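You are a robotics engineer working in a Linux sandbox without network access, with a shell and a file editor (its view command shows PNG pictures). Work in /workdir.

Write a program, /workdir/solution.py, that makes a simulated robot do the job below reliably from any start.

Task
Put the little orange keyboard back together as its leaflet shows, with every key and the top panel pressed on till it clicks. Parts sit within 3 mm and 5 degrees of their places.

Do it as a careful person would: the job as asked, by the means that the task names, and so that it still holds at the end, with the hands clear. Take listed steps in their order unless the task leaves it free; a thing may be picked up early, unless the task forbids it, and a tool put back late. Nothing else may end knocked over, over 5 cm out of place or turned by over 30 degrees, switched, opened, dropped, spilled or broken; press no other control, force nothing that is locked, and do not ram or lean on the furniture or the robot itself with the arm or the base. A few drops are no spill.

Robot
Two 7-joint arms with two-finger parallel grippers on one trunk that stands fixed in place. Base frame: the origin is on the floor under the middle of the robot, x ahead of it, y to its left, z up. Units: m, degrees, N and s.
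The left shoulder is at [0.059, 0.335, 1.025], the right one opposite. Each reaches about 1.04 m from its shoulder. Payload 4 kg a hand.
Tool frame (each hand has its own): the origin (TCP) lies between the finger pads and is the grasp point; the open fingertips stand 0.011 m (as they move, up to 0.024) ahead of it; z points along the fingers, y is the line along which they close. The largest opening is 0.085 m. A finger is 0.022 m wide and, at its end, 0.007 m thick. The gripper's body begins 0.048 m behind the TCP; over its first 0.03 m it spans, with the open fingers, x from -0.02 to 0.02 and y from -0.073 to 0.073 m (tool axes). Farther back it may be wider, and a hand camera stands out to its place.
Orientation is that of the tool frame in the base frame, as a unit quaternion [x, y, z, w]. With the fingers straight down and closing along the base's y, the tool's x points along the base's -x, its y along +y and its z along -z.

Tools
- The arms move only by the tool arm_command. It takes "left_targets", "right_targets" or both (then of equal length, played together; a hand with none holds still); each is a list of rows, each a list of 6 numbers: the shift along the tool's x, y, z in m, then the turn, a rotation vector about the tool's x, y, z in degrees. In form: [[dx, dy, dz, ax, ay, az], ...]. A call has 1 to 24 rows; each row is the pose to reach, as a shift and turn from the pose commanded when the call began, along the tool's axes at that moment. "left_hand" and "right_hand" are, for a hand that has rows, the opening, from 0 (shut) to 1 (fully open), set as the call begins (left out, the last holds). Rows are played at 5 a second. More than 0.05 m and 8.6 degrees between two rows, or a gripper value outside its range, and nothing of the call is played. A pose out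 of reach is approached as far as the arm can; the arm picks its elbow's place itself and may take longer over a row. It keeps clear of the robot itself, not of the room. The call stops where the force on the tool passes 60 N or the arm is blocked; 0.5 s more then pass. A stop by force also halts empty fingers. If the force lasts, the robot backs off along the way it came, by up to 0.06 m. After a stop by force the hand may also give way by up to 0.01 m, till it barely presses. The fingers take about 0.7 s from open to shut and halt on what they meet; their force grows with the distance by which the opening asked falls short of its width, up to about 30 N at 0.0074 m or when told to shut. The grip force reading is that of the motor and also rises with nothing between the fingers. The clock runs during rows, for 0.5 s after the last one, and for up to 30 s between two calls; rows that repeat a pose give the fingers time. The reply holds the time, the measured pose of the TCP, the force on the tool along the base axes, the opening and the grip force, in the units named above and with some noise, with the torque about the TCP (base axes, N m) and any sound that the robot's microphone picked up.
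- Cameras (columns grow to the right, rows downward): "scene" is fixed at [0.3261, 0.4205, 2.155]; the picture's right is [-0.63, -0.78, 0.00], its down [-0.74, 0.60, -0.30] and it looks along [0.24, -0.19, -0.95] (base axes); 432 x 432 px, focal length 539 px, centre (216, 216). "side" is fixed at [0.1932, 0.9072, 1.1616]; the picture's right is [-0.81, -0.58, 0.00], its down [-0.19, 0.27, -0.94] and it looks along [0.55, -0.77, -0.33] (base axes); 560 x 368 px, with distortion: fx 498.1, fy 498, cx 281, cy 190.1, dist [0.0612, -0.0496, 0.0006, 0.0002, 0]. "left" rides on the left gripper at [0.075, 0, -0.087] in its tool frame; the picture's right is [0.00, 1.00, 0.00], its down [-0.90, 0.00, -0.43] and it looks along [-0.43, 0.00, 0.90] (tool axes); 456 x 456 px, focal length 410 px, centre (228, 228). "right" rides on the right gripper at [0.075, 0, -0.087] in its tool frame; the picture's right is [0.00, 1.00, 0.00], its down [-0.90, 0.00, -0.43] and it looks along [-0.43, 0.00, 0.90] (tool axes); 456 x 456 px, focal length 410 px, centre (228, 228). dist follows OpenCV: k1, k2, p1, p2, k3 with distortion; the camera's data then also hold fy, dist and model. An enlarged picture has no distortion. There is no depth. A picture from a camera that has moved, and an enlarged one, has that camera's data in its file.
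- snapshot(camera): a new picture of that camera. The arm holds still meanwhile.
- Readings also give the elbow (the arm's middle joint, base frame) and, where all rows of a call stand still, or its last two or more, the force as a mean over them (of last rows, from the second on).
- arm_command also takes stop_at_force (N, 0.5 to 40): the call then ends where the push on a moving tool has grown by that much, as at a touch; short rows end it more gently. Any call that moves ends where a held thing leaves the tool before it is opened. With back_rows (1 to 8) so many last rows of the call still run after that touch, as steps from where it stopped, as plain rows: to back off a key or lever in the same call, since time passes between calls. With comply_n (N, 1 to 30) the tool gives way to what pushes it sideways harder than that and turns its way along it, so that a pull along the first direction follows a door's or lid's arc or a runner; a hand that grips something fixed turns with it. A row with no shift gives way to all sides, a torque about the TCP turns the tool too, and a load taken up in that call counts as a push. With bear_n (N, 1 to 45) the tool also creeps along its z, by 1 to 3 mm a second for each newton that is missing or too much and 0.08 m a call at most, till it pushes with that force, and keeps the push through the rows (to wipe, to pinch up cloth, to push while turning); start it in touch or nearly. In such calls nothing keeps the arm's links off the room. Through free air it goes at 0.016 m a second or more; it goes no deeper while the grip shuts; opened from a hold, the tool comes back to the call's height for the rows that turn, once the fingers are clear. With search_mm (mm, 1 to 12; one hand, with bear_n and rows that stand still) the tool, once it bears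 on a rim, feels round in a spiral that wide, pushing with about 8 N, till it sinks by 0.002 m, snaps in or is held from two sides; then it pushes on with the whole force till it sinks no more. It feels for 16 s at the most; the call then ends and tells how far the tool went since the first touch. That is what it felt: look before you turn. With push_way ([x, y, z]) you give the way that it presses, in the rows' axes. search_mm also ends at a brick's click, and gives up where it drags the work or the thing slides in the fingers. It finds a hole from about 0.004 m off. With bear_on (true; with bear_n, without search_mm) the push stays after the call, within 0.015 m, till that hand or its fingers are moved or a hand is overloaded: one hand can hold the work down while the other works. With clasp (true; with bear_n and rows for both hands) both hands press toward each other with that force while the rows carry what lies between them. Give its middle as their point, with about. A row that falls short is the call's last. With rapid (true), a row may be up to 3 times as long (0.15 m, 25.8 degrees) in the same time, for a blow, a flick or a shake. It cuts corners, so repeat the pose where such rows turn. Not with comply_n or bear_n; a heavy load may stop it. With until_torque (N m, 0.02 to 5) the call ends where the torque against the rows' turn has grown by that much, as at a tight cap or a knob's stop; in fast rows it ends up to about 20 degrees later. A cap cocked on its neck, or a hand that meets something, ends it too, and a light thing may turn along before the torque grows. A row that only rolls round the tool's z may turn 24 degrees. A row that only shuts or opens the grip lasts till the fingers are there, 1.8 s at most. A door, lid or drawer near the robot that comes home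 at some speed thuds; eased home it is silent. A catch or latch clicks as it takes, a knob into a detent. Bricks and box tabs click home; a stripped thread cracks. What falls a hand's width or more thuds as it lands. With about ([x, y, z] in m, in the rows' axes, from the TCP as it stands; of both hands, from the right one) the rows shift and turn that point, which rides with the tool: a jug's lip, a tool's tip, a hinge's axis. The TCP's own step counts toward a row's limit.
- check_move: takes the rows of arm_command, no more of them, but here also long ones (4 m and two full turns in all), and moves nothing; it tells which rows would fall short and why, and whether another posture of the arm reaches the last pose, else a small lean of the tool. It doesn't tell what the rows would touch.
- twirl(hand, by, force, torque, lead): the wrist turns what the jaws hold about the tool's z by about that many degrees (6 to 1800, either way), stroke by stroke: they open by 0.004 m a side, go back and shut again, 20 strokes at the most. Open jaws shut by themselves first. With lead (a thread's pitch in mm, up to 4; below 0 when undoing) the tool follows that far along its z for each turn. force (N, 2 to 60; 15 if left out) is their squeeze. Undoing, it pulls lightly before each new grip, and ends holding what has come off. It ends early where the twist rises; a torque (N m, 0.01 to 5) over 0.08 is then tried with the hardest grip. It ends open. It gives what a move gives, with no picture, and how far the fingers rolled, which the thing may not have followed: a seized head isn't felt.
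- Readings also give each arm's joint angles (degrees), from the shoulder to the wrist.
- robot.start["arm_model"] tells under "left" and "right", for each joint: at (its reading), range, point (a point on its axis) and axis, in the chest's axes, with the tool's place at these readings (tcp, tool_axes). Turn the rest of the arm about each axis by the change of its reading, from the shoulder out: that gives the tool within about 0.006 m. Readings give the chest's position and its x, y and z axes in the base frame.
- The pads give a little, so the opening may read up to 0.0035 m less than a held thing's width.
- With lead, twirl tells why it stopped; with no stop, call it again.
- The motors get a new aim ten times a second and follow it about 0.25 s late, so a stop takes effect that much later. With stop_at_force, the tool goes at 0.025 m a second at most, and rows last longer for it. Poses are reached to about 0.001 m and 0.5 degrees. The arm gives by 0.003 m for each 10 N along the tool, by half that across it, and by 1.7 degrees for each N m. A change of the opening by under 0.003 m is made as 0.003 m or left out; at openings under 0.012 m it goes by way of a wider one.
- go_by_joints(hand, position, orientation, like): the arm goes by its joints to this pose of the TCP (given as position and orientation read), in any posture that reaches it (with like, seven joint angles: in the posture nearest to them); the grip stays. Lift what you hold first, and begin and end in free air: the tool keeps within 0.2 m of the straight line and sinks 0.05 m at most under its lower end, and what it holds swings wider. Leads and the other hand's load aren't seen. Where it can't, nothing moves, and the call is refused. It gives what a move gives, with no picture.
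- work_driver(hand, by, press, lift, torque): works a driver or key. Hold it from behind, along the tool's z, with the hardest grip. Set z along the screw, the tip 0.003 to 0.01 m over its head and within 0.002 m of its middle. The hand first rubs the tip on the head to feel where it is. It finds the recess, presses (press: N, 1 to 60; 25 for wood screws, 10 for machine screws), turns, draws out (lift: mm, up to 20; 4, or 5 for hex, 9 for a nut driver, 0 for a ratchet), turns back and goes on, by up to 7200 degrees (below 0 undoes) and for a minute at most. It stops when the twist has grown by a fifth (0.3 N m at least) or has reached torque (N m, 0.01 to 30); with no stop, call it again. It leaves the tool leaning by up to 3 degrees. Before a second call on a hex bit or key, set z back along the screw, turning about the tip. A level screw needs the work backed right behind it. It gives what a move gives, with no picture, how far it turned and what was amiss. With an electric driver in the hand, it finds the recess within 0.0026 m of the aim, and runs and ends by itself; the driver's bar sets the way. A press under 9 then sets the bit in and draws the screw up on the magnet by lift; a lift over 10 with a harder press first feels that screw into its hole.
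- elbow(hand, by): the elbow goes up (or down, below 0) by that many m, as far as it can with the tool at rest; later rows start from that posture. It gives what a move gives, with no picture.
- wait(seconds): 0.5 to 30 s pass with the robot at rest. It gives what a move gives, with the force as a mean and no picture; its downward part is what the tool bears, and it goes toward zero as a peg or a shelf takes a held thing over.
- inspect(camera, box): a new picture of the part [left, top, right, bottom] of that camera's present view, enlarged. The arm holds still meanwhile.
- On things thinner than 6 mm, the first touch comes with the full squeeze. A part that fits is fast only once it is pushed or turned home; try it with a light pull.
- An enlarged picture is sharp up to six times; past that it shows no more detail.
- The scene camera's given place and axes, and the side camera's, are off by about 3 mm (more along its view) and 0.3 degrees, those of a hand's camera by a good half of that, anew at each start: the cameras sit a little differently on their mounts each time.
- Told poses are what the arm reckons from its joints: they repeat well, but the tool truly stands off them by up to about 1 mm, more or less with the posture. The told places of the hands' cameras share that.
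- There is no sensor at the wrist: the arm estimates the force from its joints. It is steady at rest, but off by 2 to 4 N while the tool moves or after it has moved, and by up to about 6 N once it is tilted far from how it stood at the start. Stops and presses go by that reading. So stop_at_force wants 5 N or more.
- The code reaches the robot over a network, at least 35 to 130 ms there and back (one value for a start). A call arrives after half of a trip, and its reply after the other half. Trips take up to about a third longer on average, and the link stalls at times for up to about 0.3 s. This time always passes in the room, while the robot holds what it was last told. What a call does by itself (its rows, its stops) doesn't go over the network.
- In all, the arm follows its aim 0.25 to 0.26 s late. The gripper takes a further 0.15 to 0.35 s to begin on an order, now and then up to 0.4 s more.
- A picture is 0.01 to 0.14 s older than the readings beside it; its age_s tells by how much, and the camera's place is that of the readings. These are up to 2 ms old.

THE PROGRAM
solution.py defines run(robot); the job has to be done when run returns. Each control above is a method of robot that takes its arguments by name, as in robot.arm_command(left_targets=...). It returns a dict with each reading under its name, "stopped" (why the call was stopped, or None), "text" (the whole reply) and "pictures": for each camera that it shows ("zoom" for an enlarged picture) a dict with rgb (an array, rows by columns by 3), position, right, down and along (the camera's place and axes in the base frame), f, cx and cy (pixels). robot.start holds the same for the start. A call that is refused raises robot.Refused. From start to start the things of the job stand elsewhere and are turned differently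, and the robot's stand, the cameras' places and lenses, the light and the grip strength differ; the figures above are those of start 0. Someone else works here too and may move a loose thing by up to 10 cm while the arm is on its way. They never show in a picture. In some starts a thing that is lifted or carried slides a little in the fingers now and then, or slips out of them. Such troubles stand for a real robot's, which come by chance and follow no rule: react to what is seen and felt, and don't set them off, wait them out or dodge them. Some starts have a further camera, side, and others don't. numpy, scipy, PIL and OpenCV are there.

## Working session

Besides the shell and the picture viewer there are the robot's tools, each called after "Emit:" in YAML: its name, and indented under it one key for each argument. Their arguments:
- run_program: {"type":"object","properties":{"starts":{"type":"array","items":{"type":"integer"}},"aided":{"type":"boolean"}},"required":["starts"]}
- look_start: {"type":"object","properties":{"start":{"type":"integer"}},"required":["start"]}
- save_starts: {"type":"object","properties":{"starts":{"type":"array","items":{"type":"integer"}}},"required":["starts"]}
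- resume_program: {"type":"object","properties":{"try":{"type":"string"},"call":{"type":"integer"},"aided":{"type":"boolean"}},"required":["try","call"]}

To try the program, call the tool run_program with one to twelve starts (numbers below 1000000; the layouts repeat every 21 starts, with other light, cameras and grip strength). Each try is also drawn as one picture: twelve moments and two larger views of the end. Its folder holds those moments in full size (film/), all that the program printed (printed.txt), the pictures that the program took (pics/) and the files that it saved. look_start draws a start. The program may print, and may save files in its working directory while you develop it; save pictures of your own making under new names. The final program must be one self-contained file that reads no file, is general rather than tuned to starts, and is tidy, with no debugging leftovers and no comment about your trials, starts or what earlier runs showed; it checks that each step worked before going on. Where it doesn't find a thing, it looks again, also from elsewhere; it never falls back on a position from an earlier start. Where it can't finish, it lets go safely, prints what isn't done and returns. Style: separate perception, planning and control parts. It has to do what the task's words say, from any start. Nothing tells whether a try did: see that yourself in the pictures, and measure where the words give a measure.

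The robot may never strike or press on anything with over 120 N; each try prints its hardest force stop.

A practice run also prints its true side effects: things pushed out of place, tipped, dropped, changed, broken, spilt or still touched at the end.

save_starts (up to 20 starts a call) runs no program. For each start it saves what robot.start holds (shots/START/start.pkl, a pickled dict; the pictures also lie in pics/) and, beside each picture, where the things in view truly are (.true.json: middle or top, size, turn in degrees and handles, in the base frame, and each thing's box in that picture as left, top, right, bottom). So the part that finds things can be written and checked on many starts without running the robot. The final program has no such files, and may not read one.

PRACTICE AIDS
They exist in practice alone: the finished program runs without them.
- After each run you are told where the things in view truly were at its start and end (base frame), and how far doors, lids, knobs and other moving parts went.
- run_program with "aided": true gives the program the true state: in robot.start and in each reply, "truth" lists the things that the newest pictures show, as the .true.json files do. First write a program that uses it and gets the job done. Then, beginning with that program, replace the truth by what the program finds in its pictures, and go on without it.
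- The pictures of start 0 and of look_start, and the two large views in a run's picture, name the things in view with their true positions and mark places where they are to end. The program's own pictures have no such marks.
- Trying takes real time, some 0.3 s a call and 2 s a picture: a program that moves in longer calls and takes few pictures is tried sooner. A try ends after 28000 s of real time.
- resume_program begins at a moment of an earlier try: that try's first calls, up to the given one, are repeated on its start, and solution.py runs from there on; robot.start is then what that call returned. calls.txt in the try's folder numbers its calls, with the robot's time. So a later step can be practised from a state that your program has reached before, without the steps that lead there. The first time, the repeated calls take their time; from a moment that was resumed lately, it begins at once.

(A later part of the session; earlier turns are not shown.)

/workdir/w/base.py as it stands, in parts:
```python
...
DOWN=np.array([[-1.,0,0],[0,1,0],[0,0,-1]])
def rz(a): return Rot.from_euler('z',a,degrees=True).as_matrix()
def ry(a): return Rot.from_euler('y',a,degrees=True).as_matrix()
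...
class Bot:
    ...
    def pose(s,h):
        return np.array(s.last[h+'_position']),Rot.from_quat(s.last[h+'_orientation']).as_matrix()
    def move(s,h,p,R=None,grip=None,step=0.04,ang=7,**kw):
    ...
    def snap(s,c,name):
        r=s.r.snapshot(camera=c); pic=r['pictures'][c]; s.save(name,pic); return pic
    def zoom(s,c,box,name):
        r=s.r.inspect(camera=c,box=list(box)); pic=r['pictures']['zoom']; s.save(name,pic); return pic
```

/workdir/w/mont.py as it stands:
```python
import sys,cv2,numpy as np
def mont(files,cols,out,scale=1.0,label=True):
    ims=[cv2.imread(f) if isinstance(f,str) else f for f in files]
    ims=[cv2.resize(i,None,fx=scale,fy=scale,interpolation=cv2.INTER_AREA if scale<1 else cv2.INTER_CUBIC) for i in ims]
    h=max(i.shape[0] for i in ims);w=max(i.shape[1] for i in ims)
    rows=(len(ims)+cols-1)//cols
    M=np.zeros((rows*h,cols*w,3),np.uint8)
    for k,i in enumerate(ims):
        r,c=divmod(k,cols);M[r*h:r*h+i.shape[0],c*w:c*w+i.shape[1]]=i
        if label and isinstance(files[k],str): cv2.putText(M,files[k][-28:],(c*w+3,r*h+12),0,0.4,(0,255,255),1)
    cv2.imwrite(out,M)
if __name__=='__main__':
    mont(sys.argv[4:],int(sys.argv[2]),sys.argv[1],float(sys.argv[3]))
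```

Emit:
run_program:
  starts: [0]
  aided: true

```text
start 0: the program ran to its end; ended at 5 s after 10 calls; force stops 0; side effects: none; picture: runs/002_start0/film.png
truly, at the start (base frame, m): keyboard case middle [0.674, 0.09, 0.764], turned -85.0 degrees; contact board middle [0.873, 0.377, 0.745], turned -93.0 degrees; black key middle [0.733, 0.482, 0.753], turned -92.0 degrees; black key middle [0.751, 0.545, 0.753], turned -128.0 degrees; black key middle [0.645, -0.28, 0.753], turned -74.0 degrees; black key middle [0.827, -0.359, 0.753], turned -74.0 degrees; black key middle [0.682, -0.336, 0.753], turned -107.0 degrees; white key middle [0.702, -0.123, 0.748], turned -87.0 degrees; white key middle [0.673, 0.256, 0.748], turned -87.0 degrees; white key middle [0.67, 0.35, 0.748], turned -95.0 degrees; white key middle [0.681, 0.41, 0.748], turned -96.0 degrees; white key middle [0.705, -0.073, 0.748], turned -91.0 degrees; white key middle [0.713, -0.223, 0.748], turned -95.0 degrees; white key middle [0.697, -0.175, 0.748], turned -91.0 degrees; white key middle [0.715, 0.303, 0.748], turned -89.0 degrees; top panel middle [0.843, -0.116, 0.749], turned -87.0 degrees
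truly, at the end (base frame, m): keyboard case middle [0.674, 0.09, 0.764], turned -85.0 degrees; contact board middle [0.873, 0.377, 0.745], turned -93.0 degrees; black key middle [0.733, 0.482, 0.753], turned -92.0 degrees; black key middle [0.751, 0.545, 0.753], turned -128.0 degrees; black key middle [0.645, -0.28, 0.753], turned -74.0 degrees; black key middle [0.827, -0.359, 0.753], turned -74.0 degrees; black key middle [0.682, -0.336, 0.753], turned -107.0 degrees; white key middle [0.702, -0.123, 0.748], turned -87.0 degrees; white key middle [0.673, 0.256, 0.748], turned -87.0 degrees; white key middle [0.67, 0.35, 0.748], turned -95.0 degrees; white key middle [0.681, 0.41, 0.748], turned -96.0 degrees; white key middle [0.705, -0.073, 0.748], turned -91.0 degrees; white key middle [0.713, -0.223, 0.748], turned -95.0 degrees; white key middle [0.697, -0.175, 0.748], turned -91.0 degrees; white key middle [0.715, 0.303, 0.748], turned -89.0 degrees; top panel middle [0.843, -0.116, 0.749], turned -87.0 degrees
{'position': array([0.3261, 0.4205, 2.155 ]), 'right': array([-0.6305, -0.7762,  0.    ]), 'down': array([-0.7394,  0.6006, -0.3044]), 'along': array([ 0.2362, -0.1919, -0.9526]), 'f': 1165.0, 'cx': 358.6, 'cy': 466.6, 'age_s': 0.082, 'rgb': (432, 432, 3)}
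time: 1.8
left_position: [0.6199, 0.1498, 1.0804]
left_orientation: [-0.002, 0.955, -0.001, 0.298]
left_ft_force: [1.1, -1.0, -0.3]
left_torque: [0.06, 0.15, -0.15]
left_gripper_width: 0.0851
left_grasp_force: 0.1
left_joint angles: [-0.6, 20.9, -36.1, 89.1, 39.8, 48.5, 129.2]
left_elbow: [0.2059, 0.338, 1.419]
right_position: [0.4368, -0.143, 1.0916]
right_orientation: [0.0, 1.0, 0.001, 0.0]
right_ft_force: [0.2, 0.1, 0.3]
right_torque: [0.0, 0.02, -0.02]
right_gripper_width: 0.0851
right_grasp_force: 0.0
right_joint angles: [-0.7, 18.7, -38.4, 79.8, 11.5, 85.4, 142.8]
right_elbow: [0.191, -0.3382, 1.425]
left joints allow a turn about the tool's z of: [60.0, -360.0]
chest position: [0.0, -0.0001, 1.0249]
chest axes: [[1.0, 0.0, 0.0], [0.0, 1.0, 0.0], [0.0, 0.0, 1.0]]
dict_keys(['stopped', 'text', 'time', 'left_position', 'left_orientation', 'left_ft_force', 'left_torque', 'left_gripper_width', 'left_grasp_force', 'left_joint angles', 'left_elbow', 'right_position', 'right_orientation', 'right_ft_force', 'right_torque', 'right_gripper_width', 'right_grasp_force', 'right_joint angles', 'right_elbow', "left joints allow a turn about the tool's z of", 'chest position', 'chest axes', 'truth', 'pictures']) dict_keys([])
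time: 4.6
left_position: [0.6756, 0.1082, 0.9761]
left_orientation: [-0.001, 0.998, -0.002, -0.057]
left_ft_force: [1.9, 0.7, -1.0]
left_torque: [-0.26, 0.36, -0.04]
left_gripper_width: 0.0851
left_grasp_force: 0.1
left_joint angles: [17.4, 67.9, -33.8, 5.6, 30.0, 113.4, 158.3]
left_elbow: [0.4331, 0.22, 1.186]
left hand out of reach, approached as far as the arm can: row 7 (row 7: joint 4 at its end (1 is at the shoulder); short by 0.015 m and 5.0 degrees)
right_position: [0.4368, -0.1432, 1.0916]
right_orientation: [0.001, 1.0, 0.001, 0.0]
right_ft_force: [-0.1, 0.6, 0.0]
right_torque: [-0.1, -0.04, 0.01]
right_gripper_width: 0.0851
right_grasp_force: 0.0
right_joint angles: [-0.7, 18.7, -38.4, 79.8, 11.5, 85.4, 142.8]
right_elbow: [0.191, -0.3382, 1.425]
left joints allow a turn about the tool's z of: [10.0, -330.0]
chest position: [0.0, -0.0001, 1.0249]
chest axes: [[1.0, 0.0, 0.0], [0.0, 1.0, 0.0], [0.0, 0.0, 1.0]]
```

```bash
cd /workdir; ls -R runs/002_start0; cat runs/002_start0/calls.txt; cd runs/002_start0; python3 ../../w/mont.py ../../w/a.png 3 1.3 $(find . -name 'l1*.png' | sort) $(find . -name z_scene.png)
```

```text
runs/002_start0:
calls.txt
film
film.png
l1.pkl
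l1.png
l1_0.pkl
l1_0.png
l1_1.pkl
l1_1.png
l1_2.pkl
l1_2.png
l1_3.pkl
l1_3.png
l2.pkl
l2.png
l2z.pkl
l2z.png
pics
printed.txt
solution.py
z_scene.pkl
z_scene.png

runs/002_start0/film:
00_0s.png
01_0s.png
02_0s.png
03_0s.png
04_0s.png
05_0s.png
06_5s.png
07_5s.png
08_5s.png
09_5s.png
10_5s.png
11_5s.png

runs/002_start0/pics:
000_left.json
000_left.png
000_right.json
000_right.png
000_scene.json
000_scene.png
000_side.json
000_side.png
001_zoom.json
001_zoom.png
003_left.json
003_left.png
004_zoom.json
004_zoom.png
005_zoom.json
005_zoom.png
006_zoom.json
006_zoom.png
007_zoom.json
007_zoom.png
009_left.json
009_left.png
010_zoom.json
010_zoom.png
1 0.1 s inspect
2 1.8 s arm_command
3 1.9 s snapshot
4 1.9 s inspect
5 2.0 s inspect
6 2.1 s inspect
7 2.1 s inspect
8 4.6 s arm_command
9 4.6 s snapshot
10 4.7 s inspect
```

View /workdir/w/a.png

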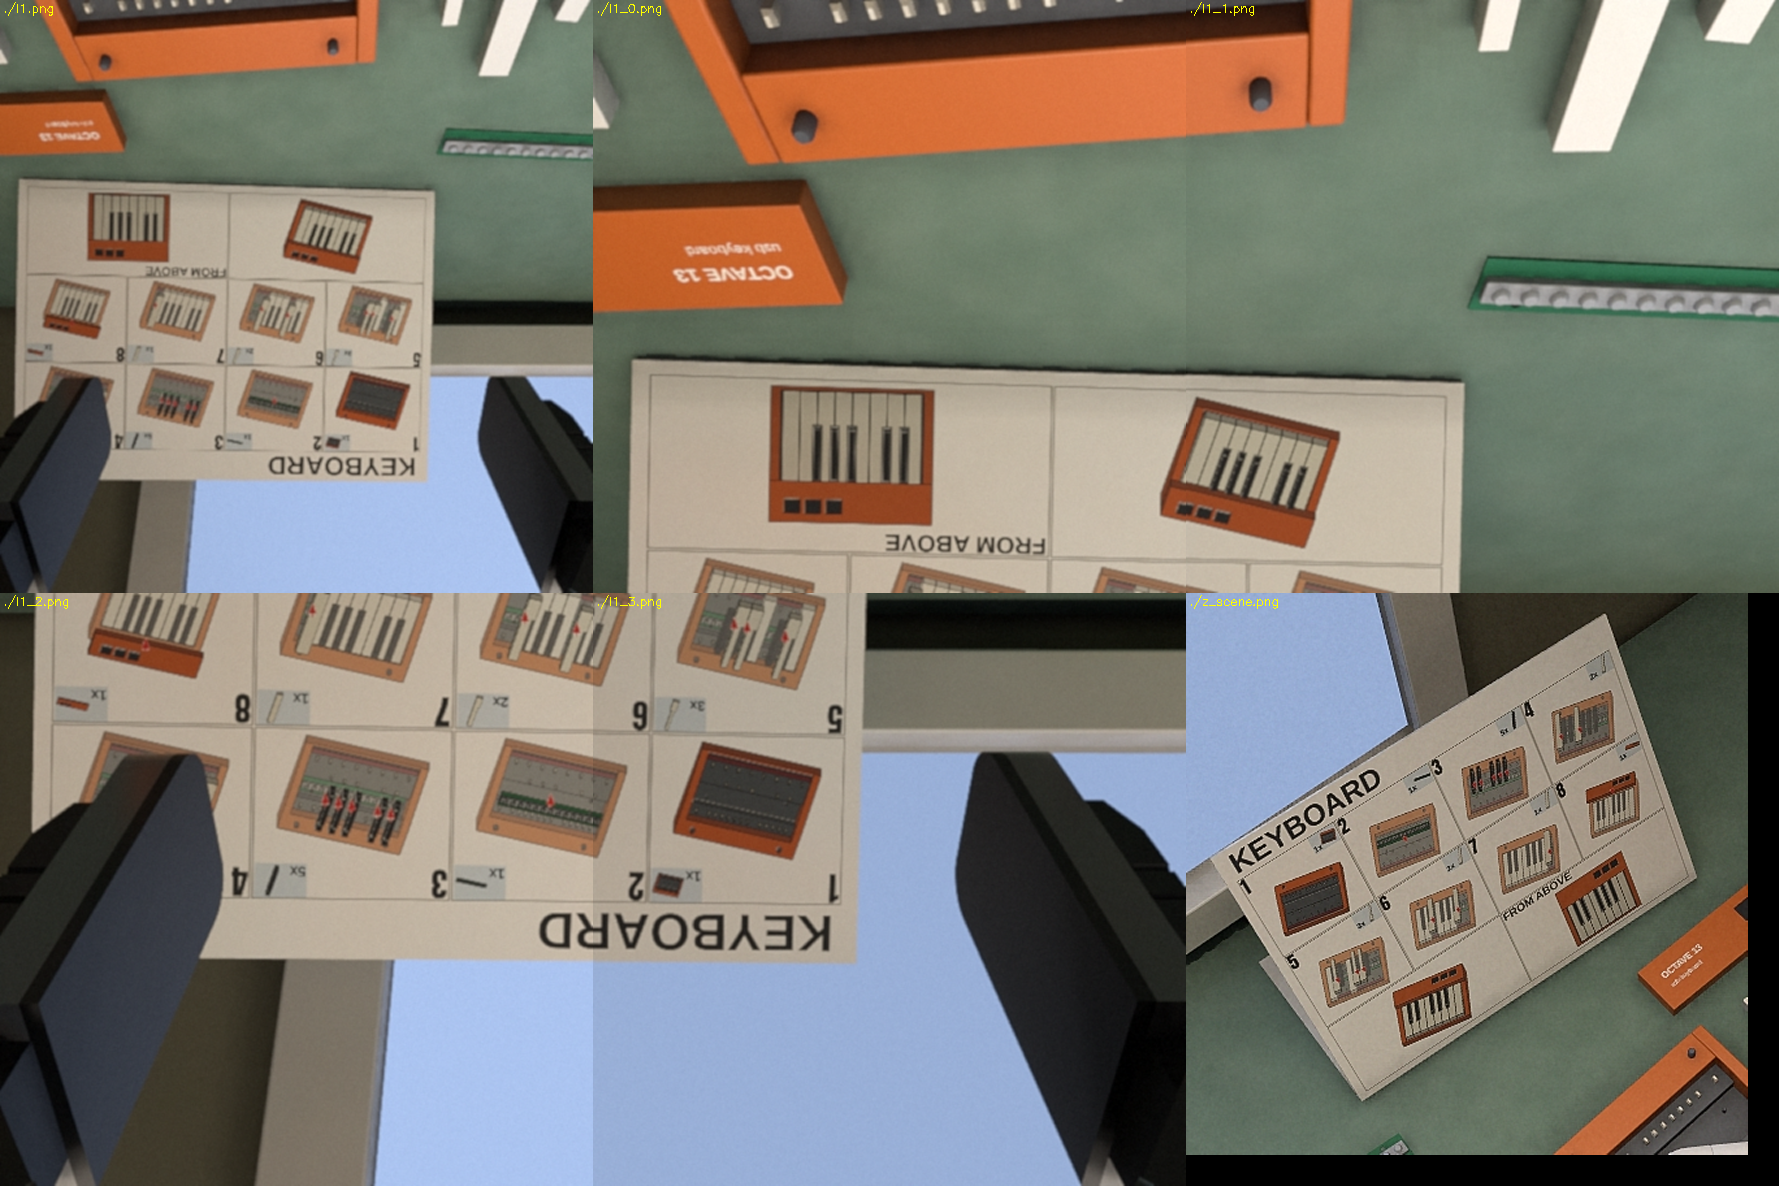

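```bash
cd /workdir; cat w/base.py > solution.py; cat >> solution.py <<'E'
def run(robot):
    b=Bot(robot)
    b.move('left',[0.62,0.2,1.0],rz(90)@DOWN)
    print(b.last['left_joint angles'])
    F=rz(180)@DOWN
    b.move('left',[0.62,0.2,1.0],F)
    print(b.last['left_joint angles'])
    r=b.move('left',[0.80,0.12,1.02],ry(-70)@F)
    print(b.last['left_joint angles'],b.last['left_position'])
    b.snap('left','l1')
    for i,(x,y) in enumerate([(60,0),(228,0),(60,168),(228,168)]):
        b.zoom('left',[x,y,x+168,y+168],f'l1_{i}')
    r=b.move('left',[0.62,0.09,0.92],ry(-25)@F)
    print(b.last['left_joint angles'],b.last['left_position'])
    b.snap('left','l2')
    for i,(x,y) in enumerate([(40,0),(228,0),(40,188),(228,188)]):
        b.zoom('left',[x,y,x+188,y+188],f'l2_{i}')
E
```

```text
(no output)
```

Emit:
run_program:
  starts: [0]

```text
start 0: the program ran to its end; ended at 13 s after 14 calls; force stops 0; side effects: none; picture: runs/003_start0/film.png
truly, at the start (base frame, m): keyboard case middle [0.674, 0.09, 0.764], turned -85.0 degrees; contact board middle [0.873, 0.377, 0.745], turned -93.0 degrees; black key middle [0.733, 0.482, 0.753], turned -92.0 degrees; black key middle [0.751, 0.545, 0.753], turned -128.0 degrees; black key middle [0.645, -0.28, 0.753], turned -74.0 degrees; black key middle [0.827, -0.359, 0.753], turned -74.0 degrees; black key middle [0.682, -0.336, 0.753], turned -107.0 degrees; white key middle [0.702, -0.123, 0.748], turned -87.0 degrees; white key middle [0.673, 0.256, 0.748], turned -87.0 degrees; white key middle [0.67, 0.35, 0.748], turned -95.0 degrees; white key middle [0.681, 0.41, 0.748], turned -96.0 degrees; white key middle [0.705, -0.073, 0.748], turned -91.0 degrees; white key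 middle [0.713, -0.223, 0.748], turned -95.0 degrees; white key middle [0.697, -0.175, 0.748], turned -91.0 degrees; white key middle [0.715, 0.303, 0.748], turned -89.0 degrees; top panel middle [0.843, -0.116, 0.749], turned -87.0 degrees
truly, at the end (base frame, m): keyboard case middle [0.674, 0.09, 0.764], turned -85.0 degrees; contact board middle [0.873, 0.377, 0.745], turned -93.0 degrees; black key middle [0.733, 0.482, 0.753], turned -92.0 degrees; black key middle [0.751, 0.545, 0.753], turned -128.0 degrees; black key middle [0.645, -0.28, 0.753], turned -74.0 degrees; black key middle [0.827, -0.359, 0.753], turned -74.0 degrees; black key middle [0.682, -0.336, 0.753], turned -107.0 degrees; white key middle [0.702, -0.123, 0.748], turned -87.0 degrees; white key middle [0.673, 0.256, 0.748], turned -87.0 degrees; white key middle [0.67, 0.35, 0.748], turned -95.0 degrees; white key middle [0.681, 0.41, 0.748], turned -96.0 degrees; white key middle [0.705, -0.073, 0.748], turned -91.0 degrees; white key middle [0.713, -0.223, 0.748], turned -95.0 degrees; white key middle [0.697, -0.175, 0.748], turned -91.0 degrees; white key middle [0.715, 0.303, 0.748], turned -89.0 degrees; top panel middle [0.843, -0.116, 0.749], turned -87.0 degrees
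[5.0, 40.1, -17.4, 58.5, 11.2, 82.9, 69.9]
[14.1, 38.7, 2.5, 59.2, -1.6, 82.2, -12.0]
[57.1, 50.8, 55.6, 95.4, 8.0, -15.8, -49.5] [0.8003, 0.1202, 1.021]
[36.9, 33.4, 12.6, 91.2, 7.8, 33.9, -33.3] [0.6206, 0.0909, 0.9199]
```

```bash
cd /workdir; cd $(ls -d runs/* | tail -1); python3 ../../w/mont.py ../../w/a.png 2 1.5 l1_?.png;  python3 ../../w/mont.py ../../w/b.png 2 1.5 l2_?.png; python3 ../../w/mont.py ../../w/c.png 2 1 l1.png l2.png
```

```text
(no output)
```

View /workdir/w/c.png

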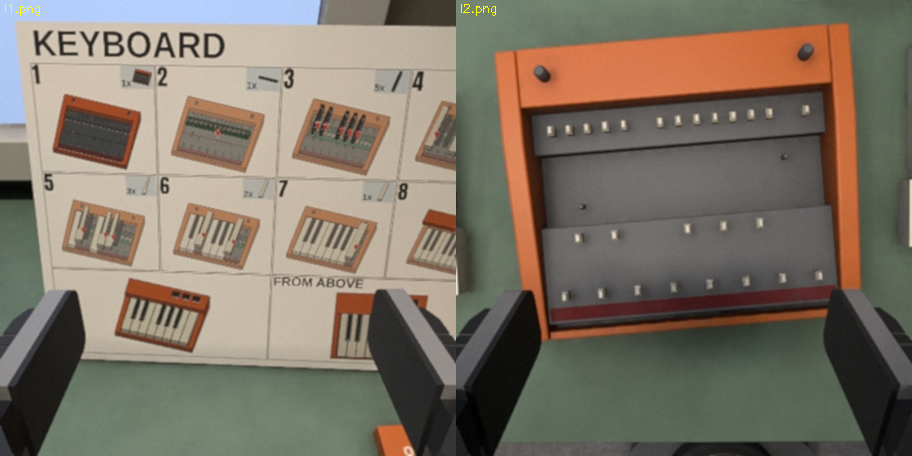

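View /workdir/w/a.png

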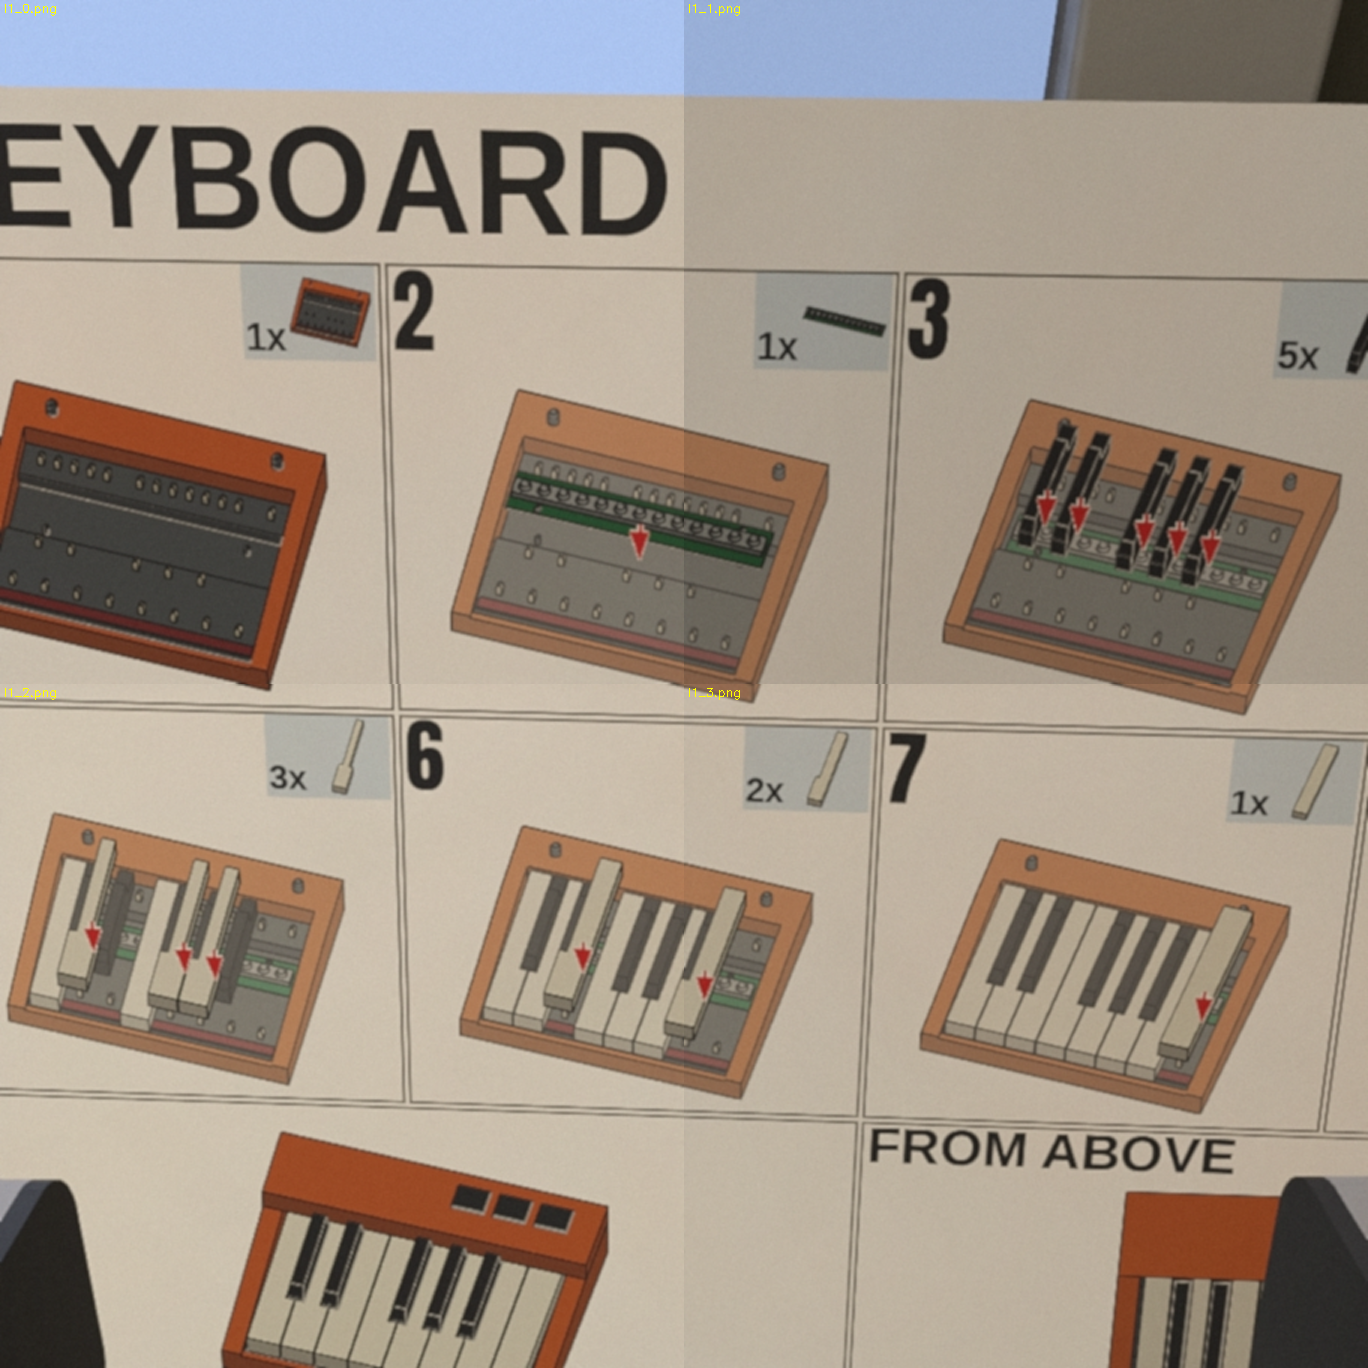

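View /workdir/w/b.png

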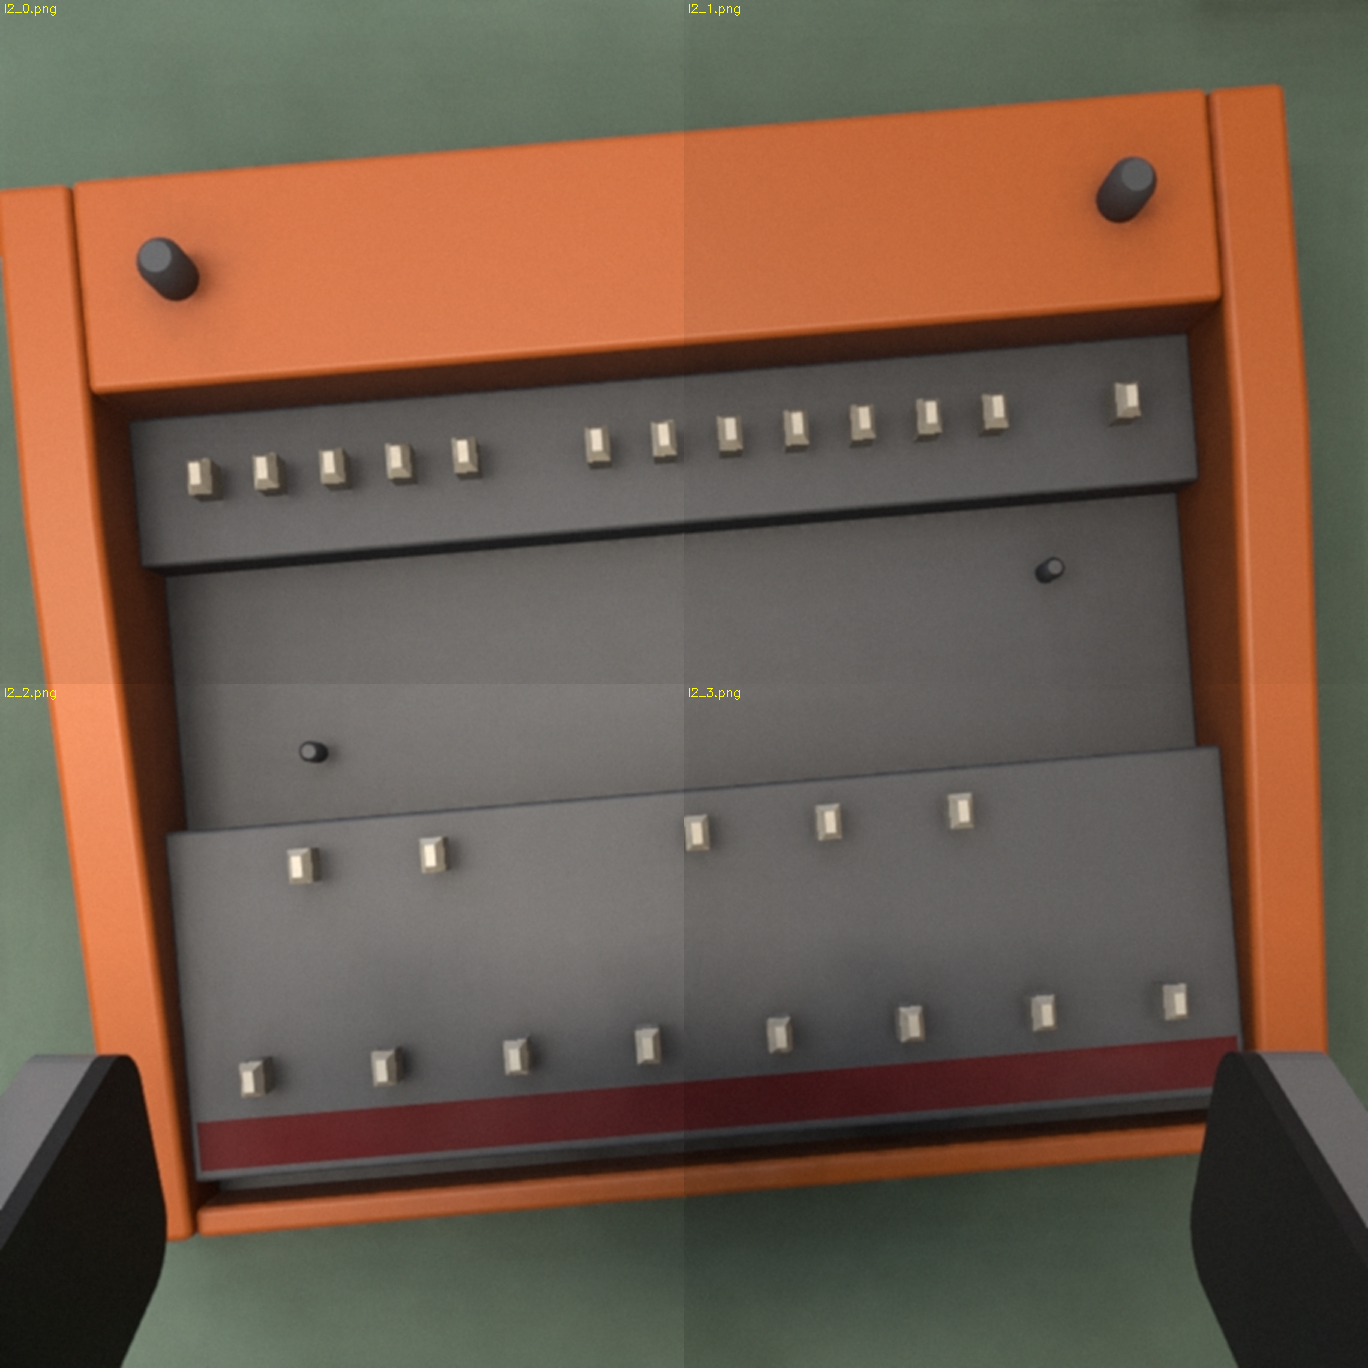

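```bash
cd /workdir; cat >> w/base.py <<'E'
def project(pic,P):
    d=np.asarray(P,float)-pic['position']; z=d@pic['along']
    return np.stack([pic['cx']+pic['f']*(d@pic['right'])/z,pic['cy']+pic['f']*(d@pic['down'])/z],-1)
def aim(P,R,dist):
    """TCP position that puts P on the camera axis at dist"""
    return np.array(P)-R@(np.array([0.075,0,-0.087])+dist*np.array([-0.429,0,0.903]))
E
cat w/base.py > solution.py; cat >> solution.py <<'E'
def run(robot):
    b=Bot(robot)
    b.move('left',[0.55,0.25,1.0],rz(90)@DOWN)
    F=rz(180)@DOWN
    b.move('left',[0.55,0.25,1.0],F)
    def look(name,P,R,dist,half,tiles=1):
        b.move('left',aim(P,R,dist),R)
        if 'short' in b.last['text']: print(name,'short'); b.cmd['left']=b.pose('left')
        pic=b.snap('left',name)
        u,v=project(pic,P); s=half/dist*410
        if tiles==1: b.zoom('left',[u-s,v-s,u+s,v+s],name+'_z')
        else:
            for i,(x,y) in enumerate([(-1,-1),(0,-1),(-1,0),(0,0)]):
                x0,y0=u+x*s,v+y*s
                b.zoom('left',[x0,y0,x0+s,y0+s],name+f'_z{i}')
    C=[0.674,0.09,0.76]
    look('c0',C,ry(-25)@F,0.28,0.125,4)
    look('c1',C,ry(-70)@F,0.28,0.125,4)
    look('c2',C,rz(-60)@ry(-70)@F,0.28,0.125,4)
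    look('c3',C,rz(-90)@ry(-60)@F,0.28,0.125,4)
    look('w0',[0.68,0.33,0.756],ry(-25)@F,0.25,0.11,4)
    look('b0',[0.873,0.377,0.745],ry(-40)@F,0.22,0.10,4)
    look('b1',[0.873,0.377,0.745],ry(-75)@F,0.22,0.10,4)
    look('k0',[0.74,0.51,0.753],ry(-25)@F,0.2,0.07)
    look('k1',[0.74,0.51,0.753],ry(-75)@F,0.2,0.07)
    look('k2',[0.74,0.51,0.753],rz(60)@ry(-75)@F,0.2,0.07)
E
```

```text
(no output)
```

Emit:
run_program:
  starts: [0]

```text
start 0: the program ran to its end; ended at 33 s after 53 calls; force stops 0; side effects: none; picture: runs/004_start0/film.png
truly, at the start (base frame, m): keyboard case middle [0.674, 0.09, 0.764], turned -85.0 degrees; contact board middle [0.873, 0.377, 0.745], turned -93.0 degrees; black key middle [0.733, 0.482, 0.753], turned -92.0 degrees; black key middle [0.751, 0.545, 0.753], turned -128.0 degrees; black key middle [0.645, -0.28, 0.753], turned -74.0 degrees; black key middle [0.827, -0.359, 0.753], turned -74.0 degrees; black key middle [0.682, -0.336, 0.753], turned -107.0 degrees; white key middle [0.702, -0.123, 0.748], turned -87.0 degrees; white key middle [0.673, 0.256, 0.748], turned -87.0 degrees; white key middle [0.67, 0.35, 0.748], turned -95.0 degrees; white key middle [0.681, 0.41, 0.748], turned -96.0 degrees; white key middle [0.705, -0.073, 0.748], turned -91.0 degrees; white key middle [0.713, -0.223, 0.748], turned -95.0 degrees; white key middle [0.697, -0.175, 0.748], turned -91.0 degrees; white key middle [0.715, 0.303, 0.748], turned -89.0 degrees; top panel middle [0.843, -0.116, 0.749], turned -87.0 degrees
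truly, at the end (base frame, m): keyboard case middle [0.674, 0.09, 0.764], turned -85.0 degrees; contact board middle [0.873, 0.377, 0.745], turned -93.0 degrees; black key middle [0.733, 0.482, 0.753], turned -92.0 degrees; black key middle [0.751, 0.545, 0.753], turned -128.0 degrees; black key middle [0.645, -0.28, 0.753], turned -74.0 degrees; black key middle [0.827, -0.359, 0.753], turned -74.0 degrees; black key middle [0.682, -0.336, 0.753], turned -107.0 degrees; white key middle [0.702, -0.123, 0.748], turned -87.0 degrees; white key middle [0.673, 0.256, 0.748], turned -87.0 degrees; white key middle [0.67, 0.35, 0.748], turned -95.0 degrees; white key middle [0.681, 0.41, 0.748], turned -96.0 degrees; white key middle [0.705, -0.073, 0.748], turned -91.0 degrees; white key middle [0.713, -0.223, 0.748], turned -95.0 degrees; white key middle [0.697, -0.175, 0.748], turned -91.0 degrees; white key middle [0.715, 0.303, 0.748], turned -89.0 degrees; top panel middle [0.843, -0.116, 0.749], turned -87.0 degrees
```

```bash
cd /workdir; cd $(ls -d runs/* | tail -1); python3 ../../w/mont.py ../../w/a.png 4 1 c1_z0.png c1_z1.png c2_z0.png c2_z1.png c1_z2.png c1_z3.png c2_z2.png c2_z3.png c3_z0.png c3_z1.png w0_z0.png w0_z1.png c3_z2.png c3_z3.png w0_z2.png w0_z3.png;  python3 ../../w/mont.py ../../w/b.png 4 1 b0_z0.png b0_z1.png b1_z0.png b1_z1.png b0_z2.png b0_z3.png b1_z2.png b1_z3.png k0_z.png k1_z.png k2_z.png
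```

```text
(no output)
```

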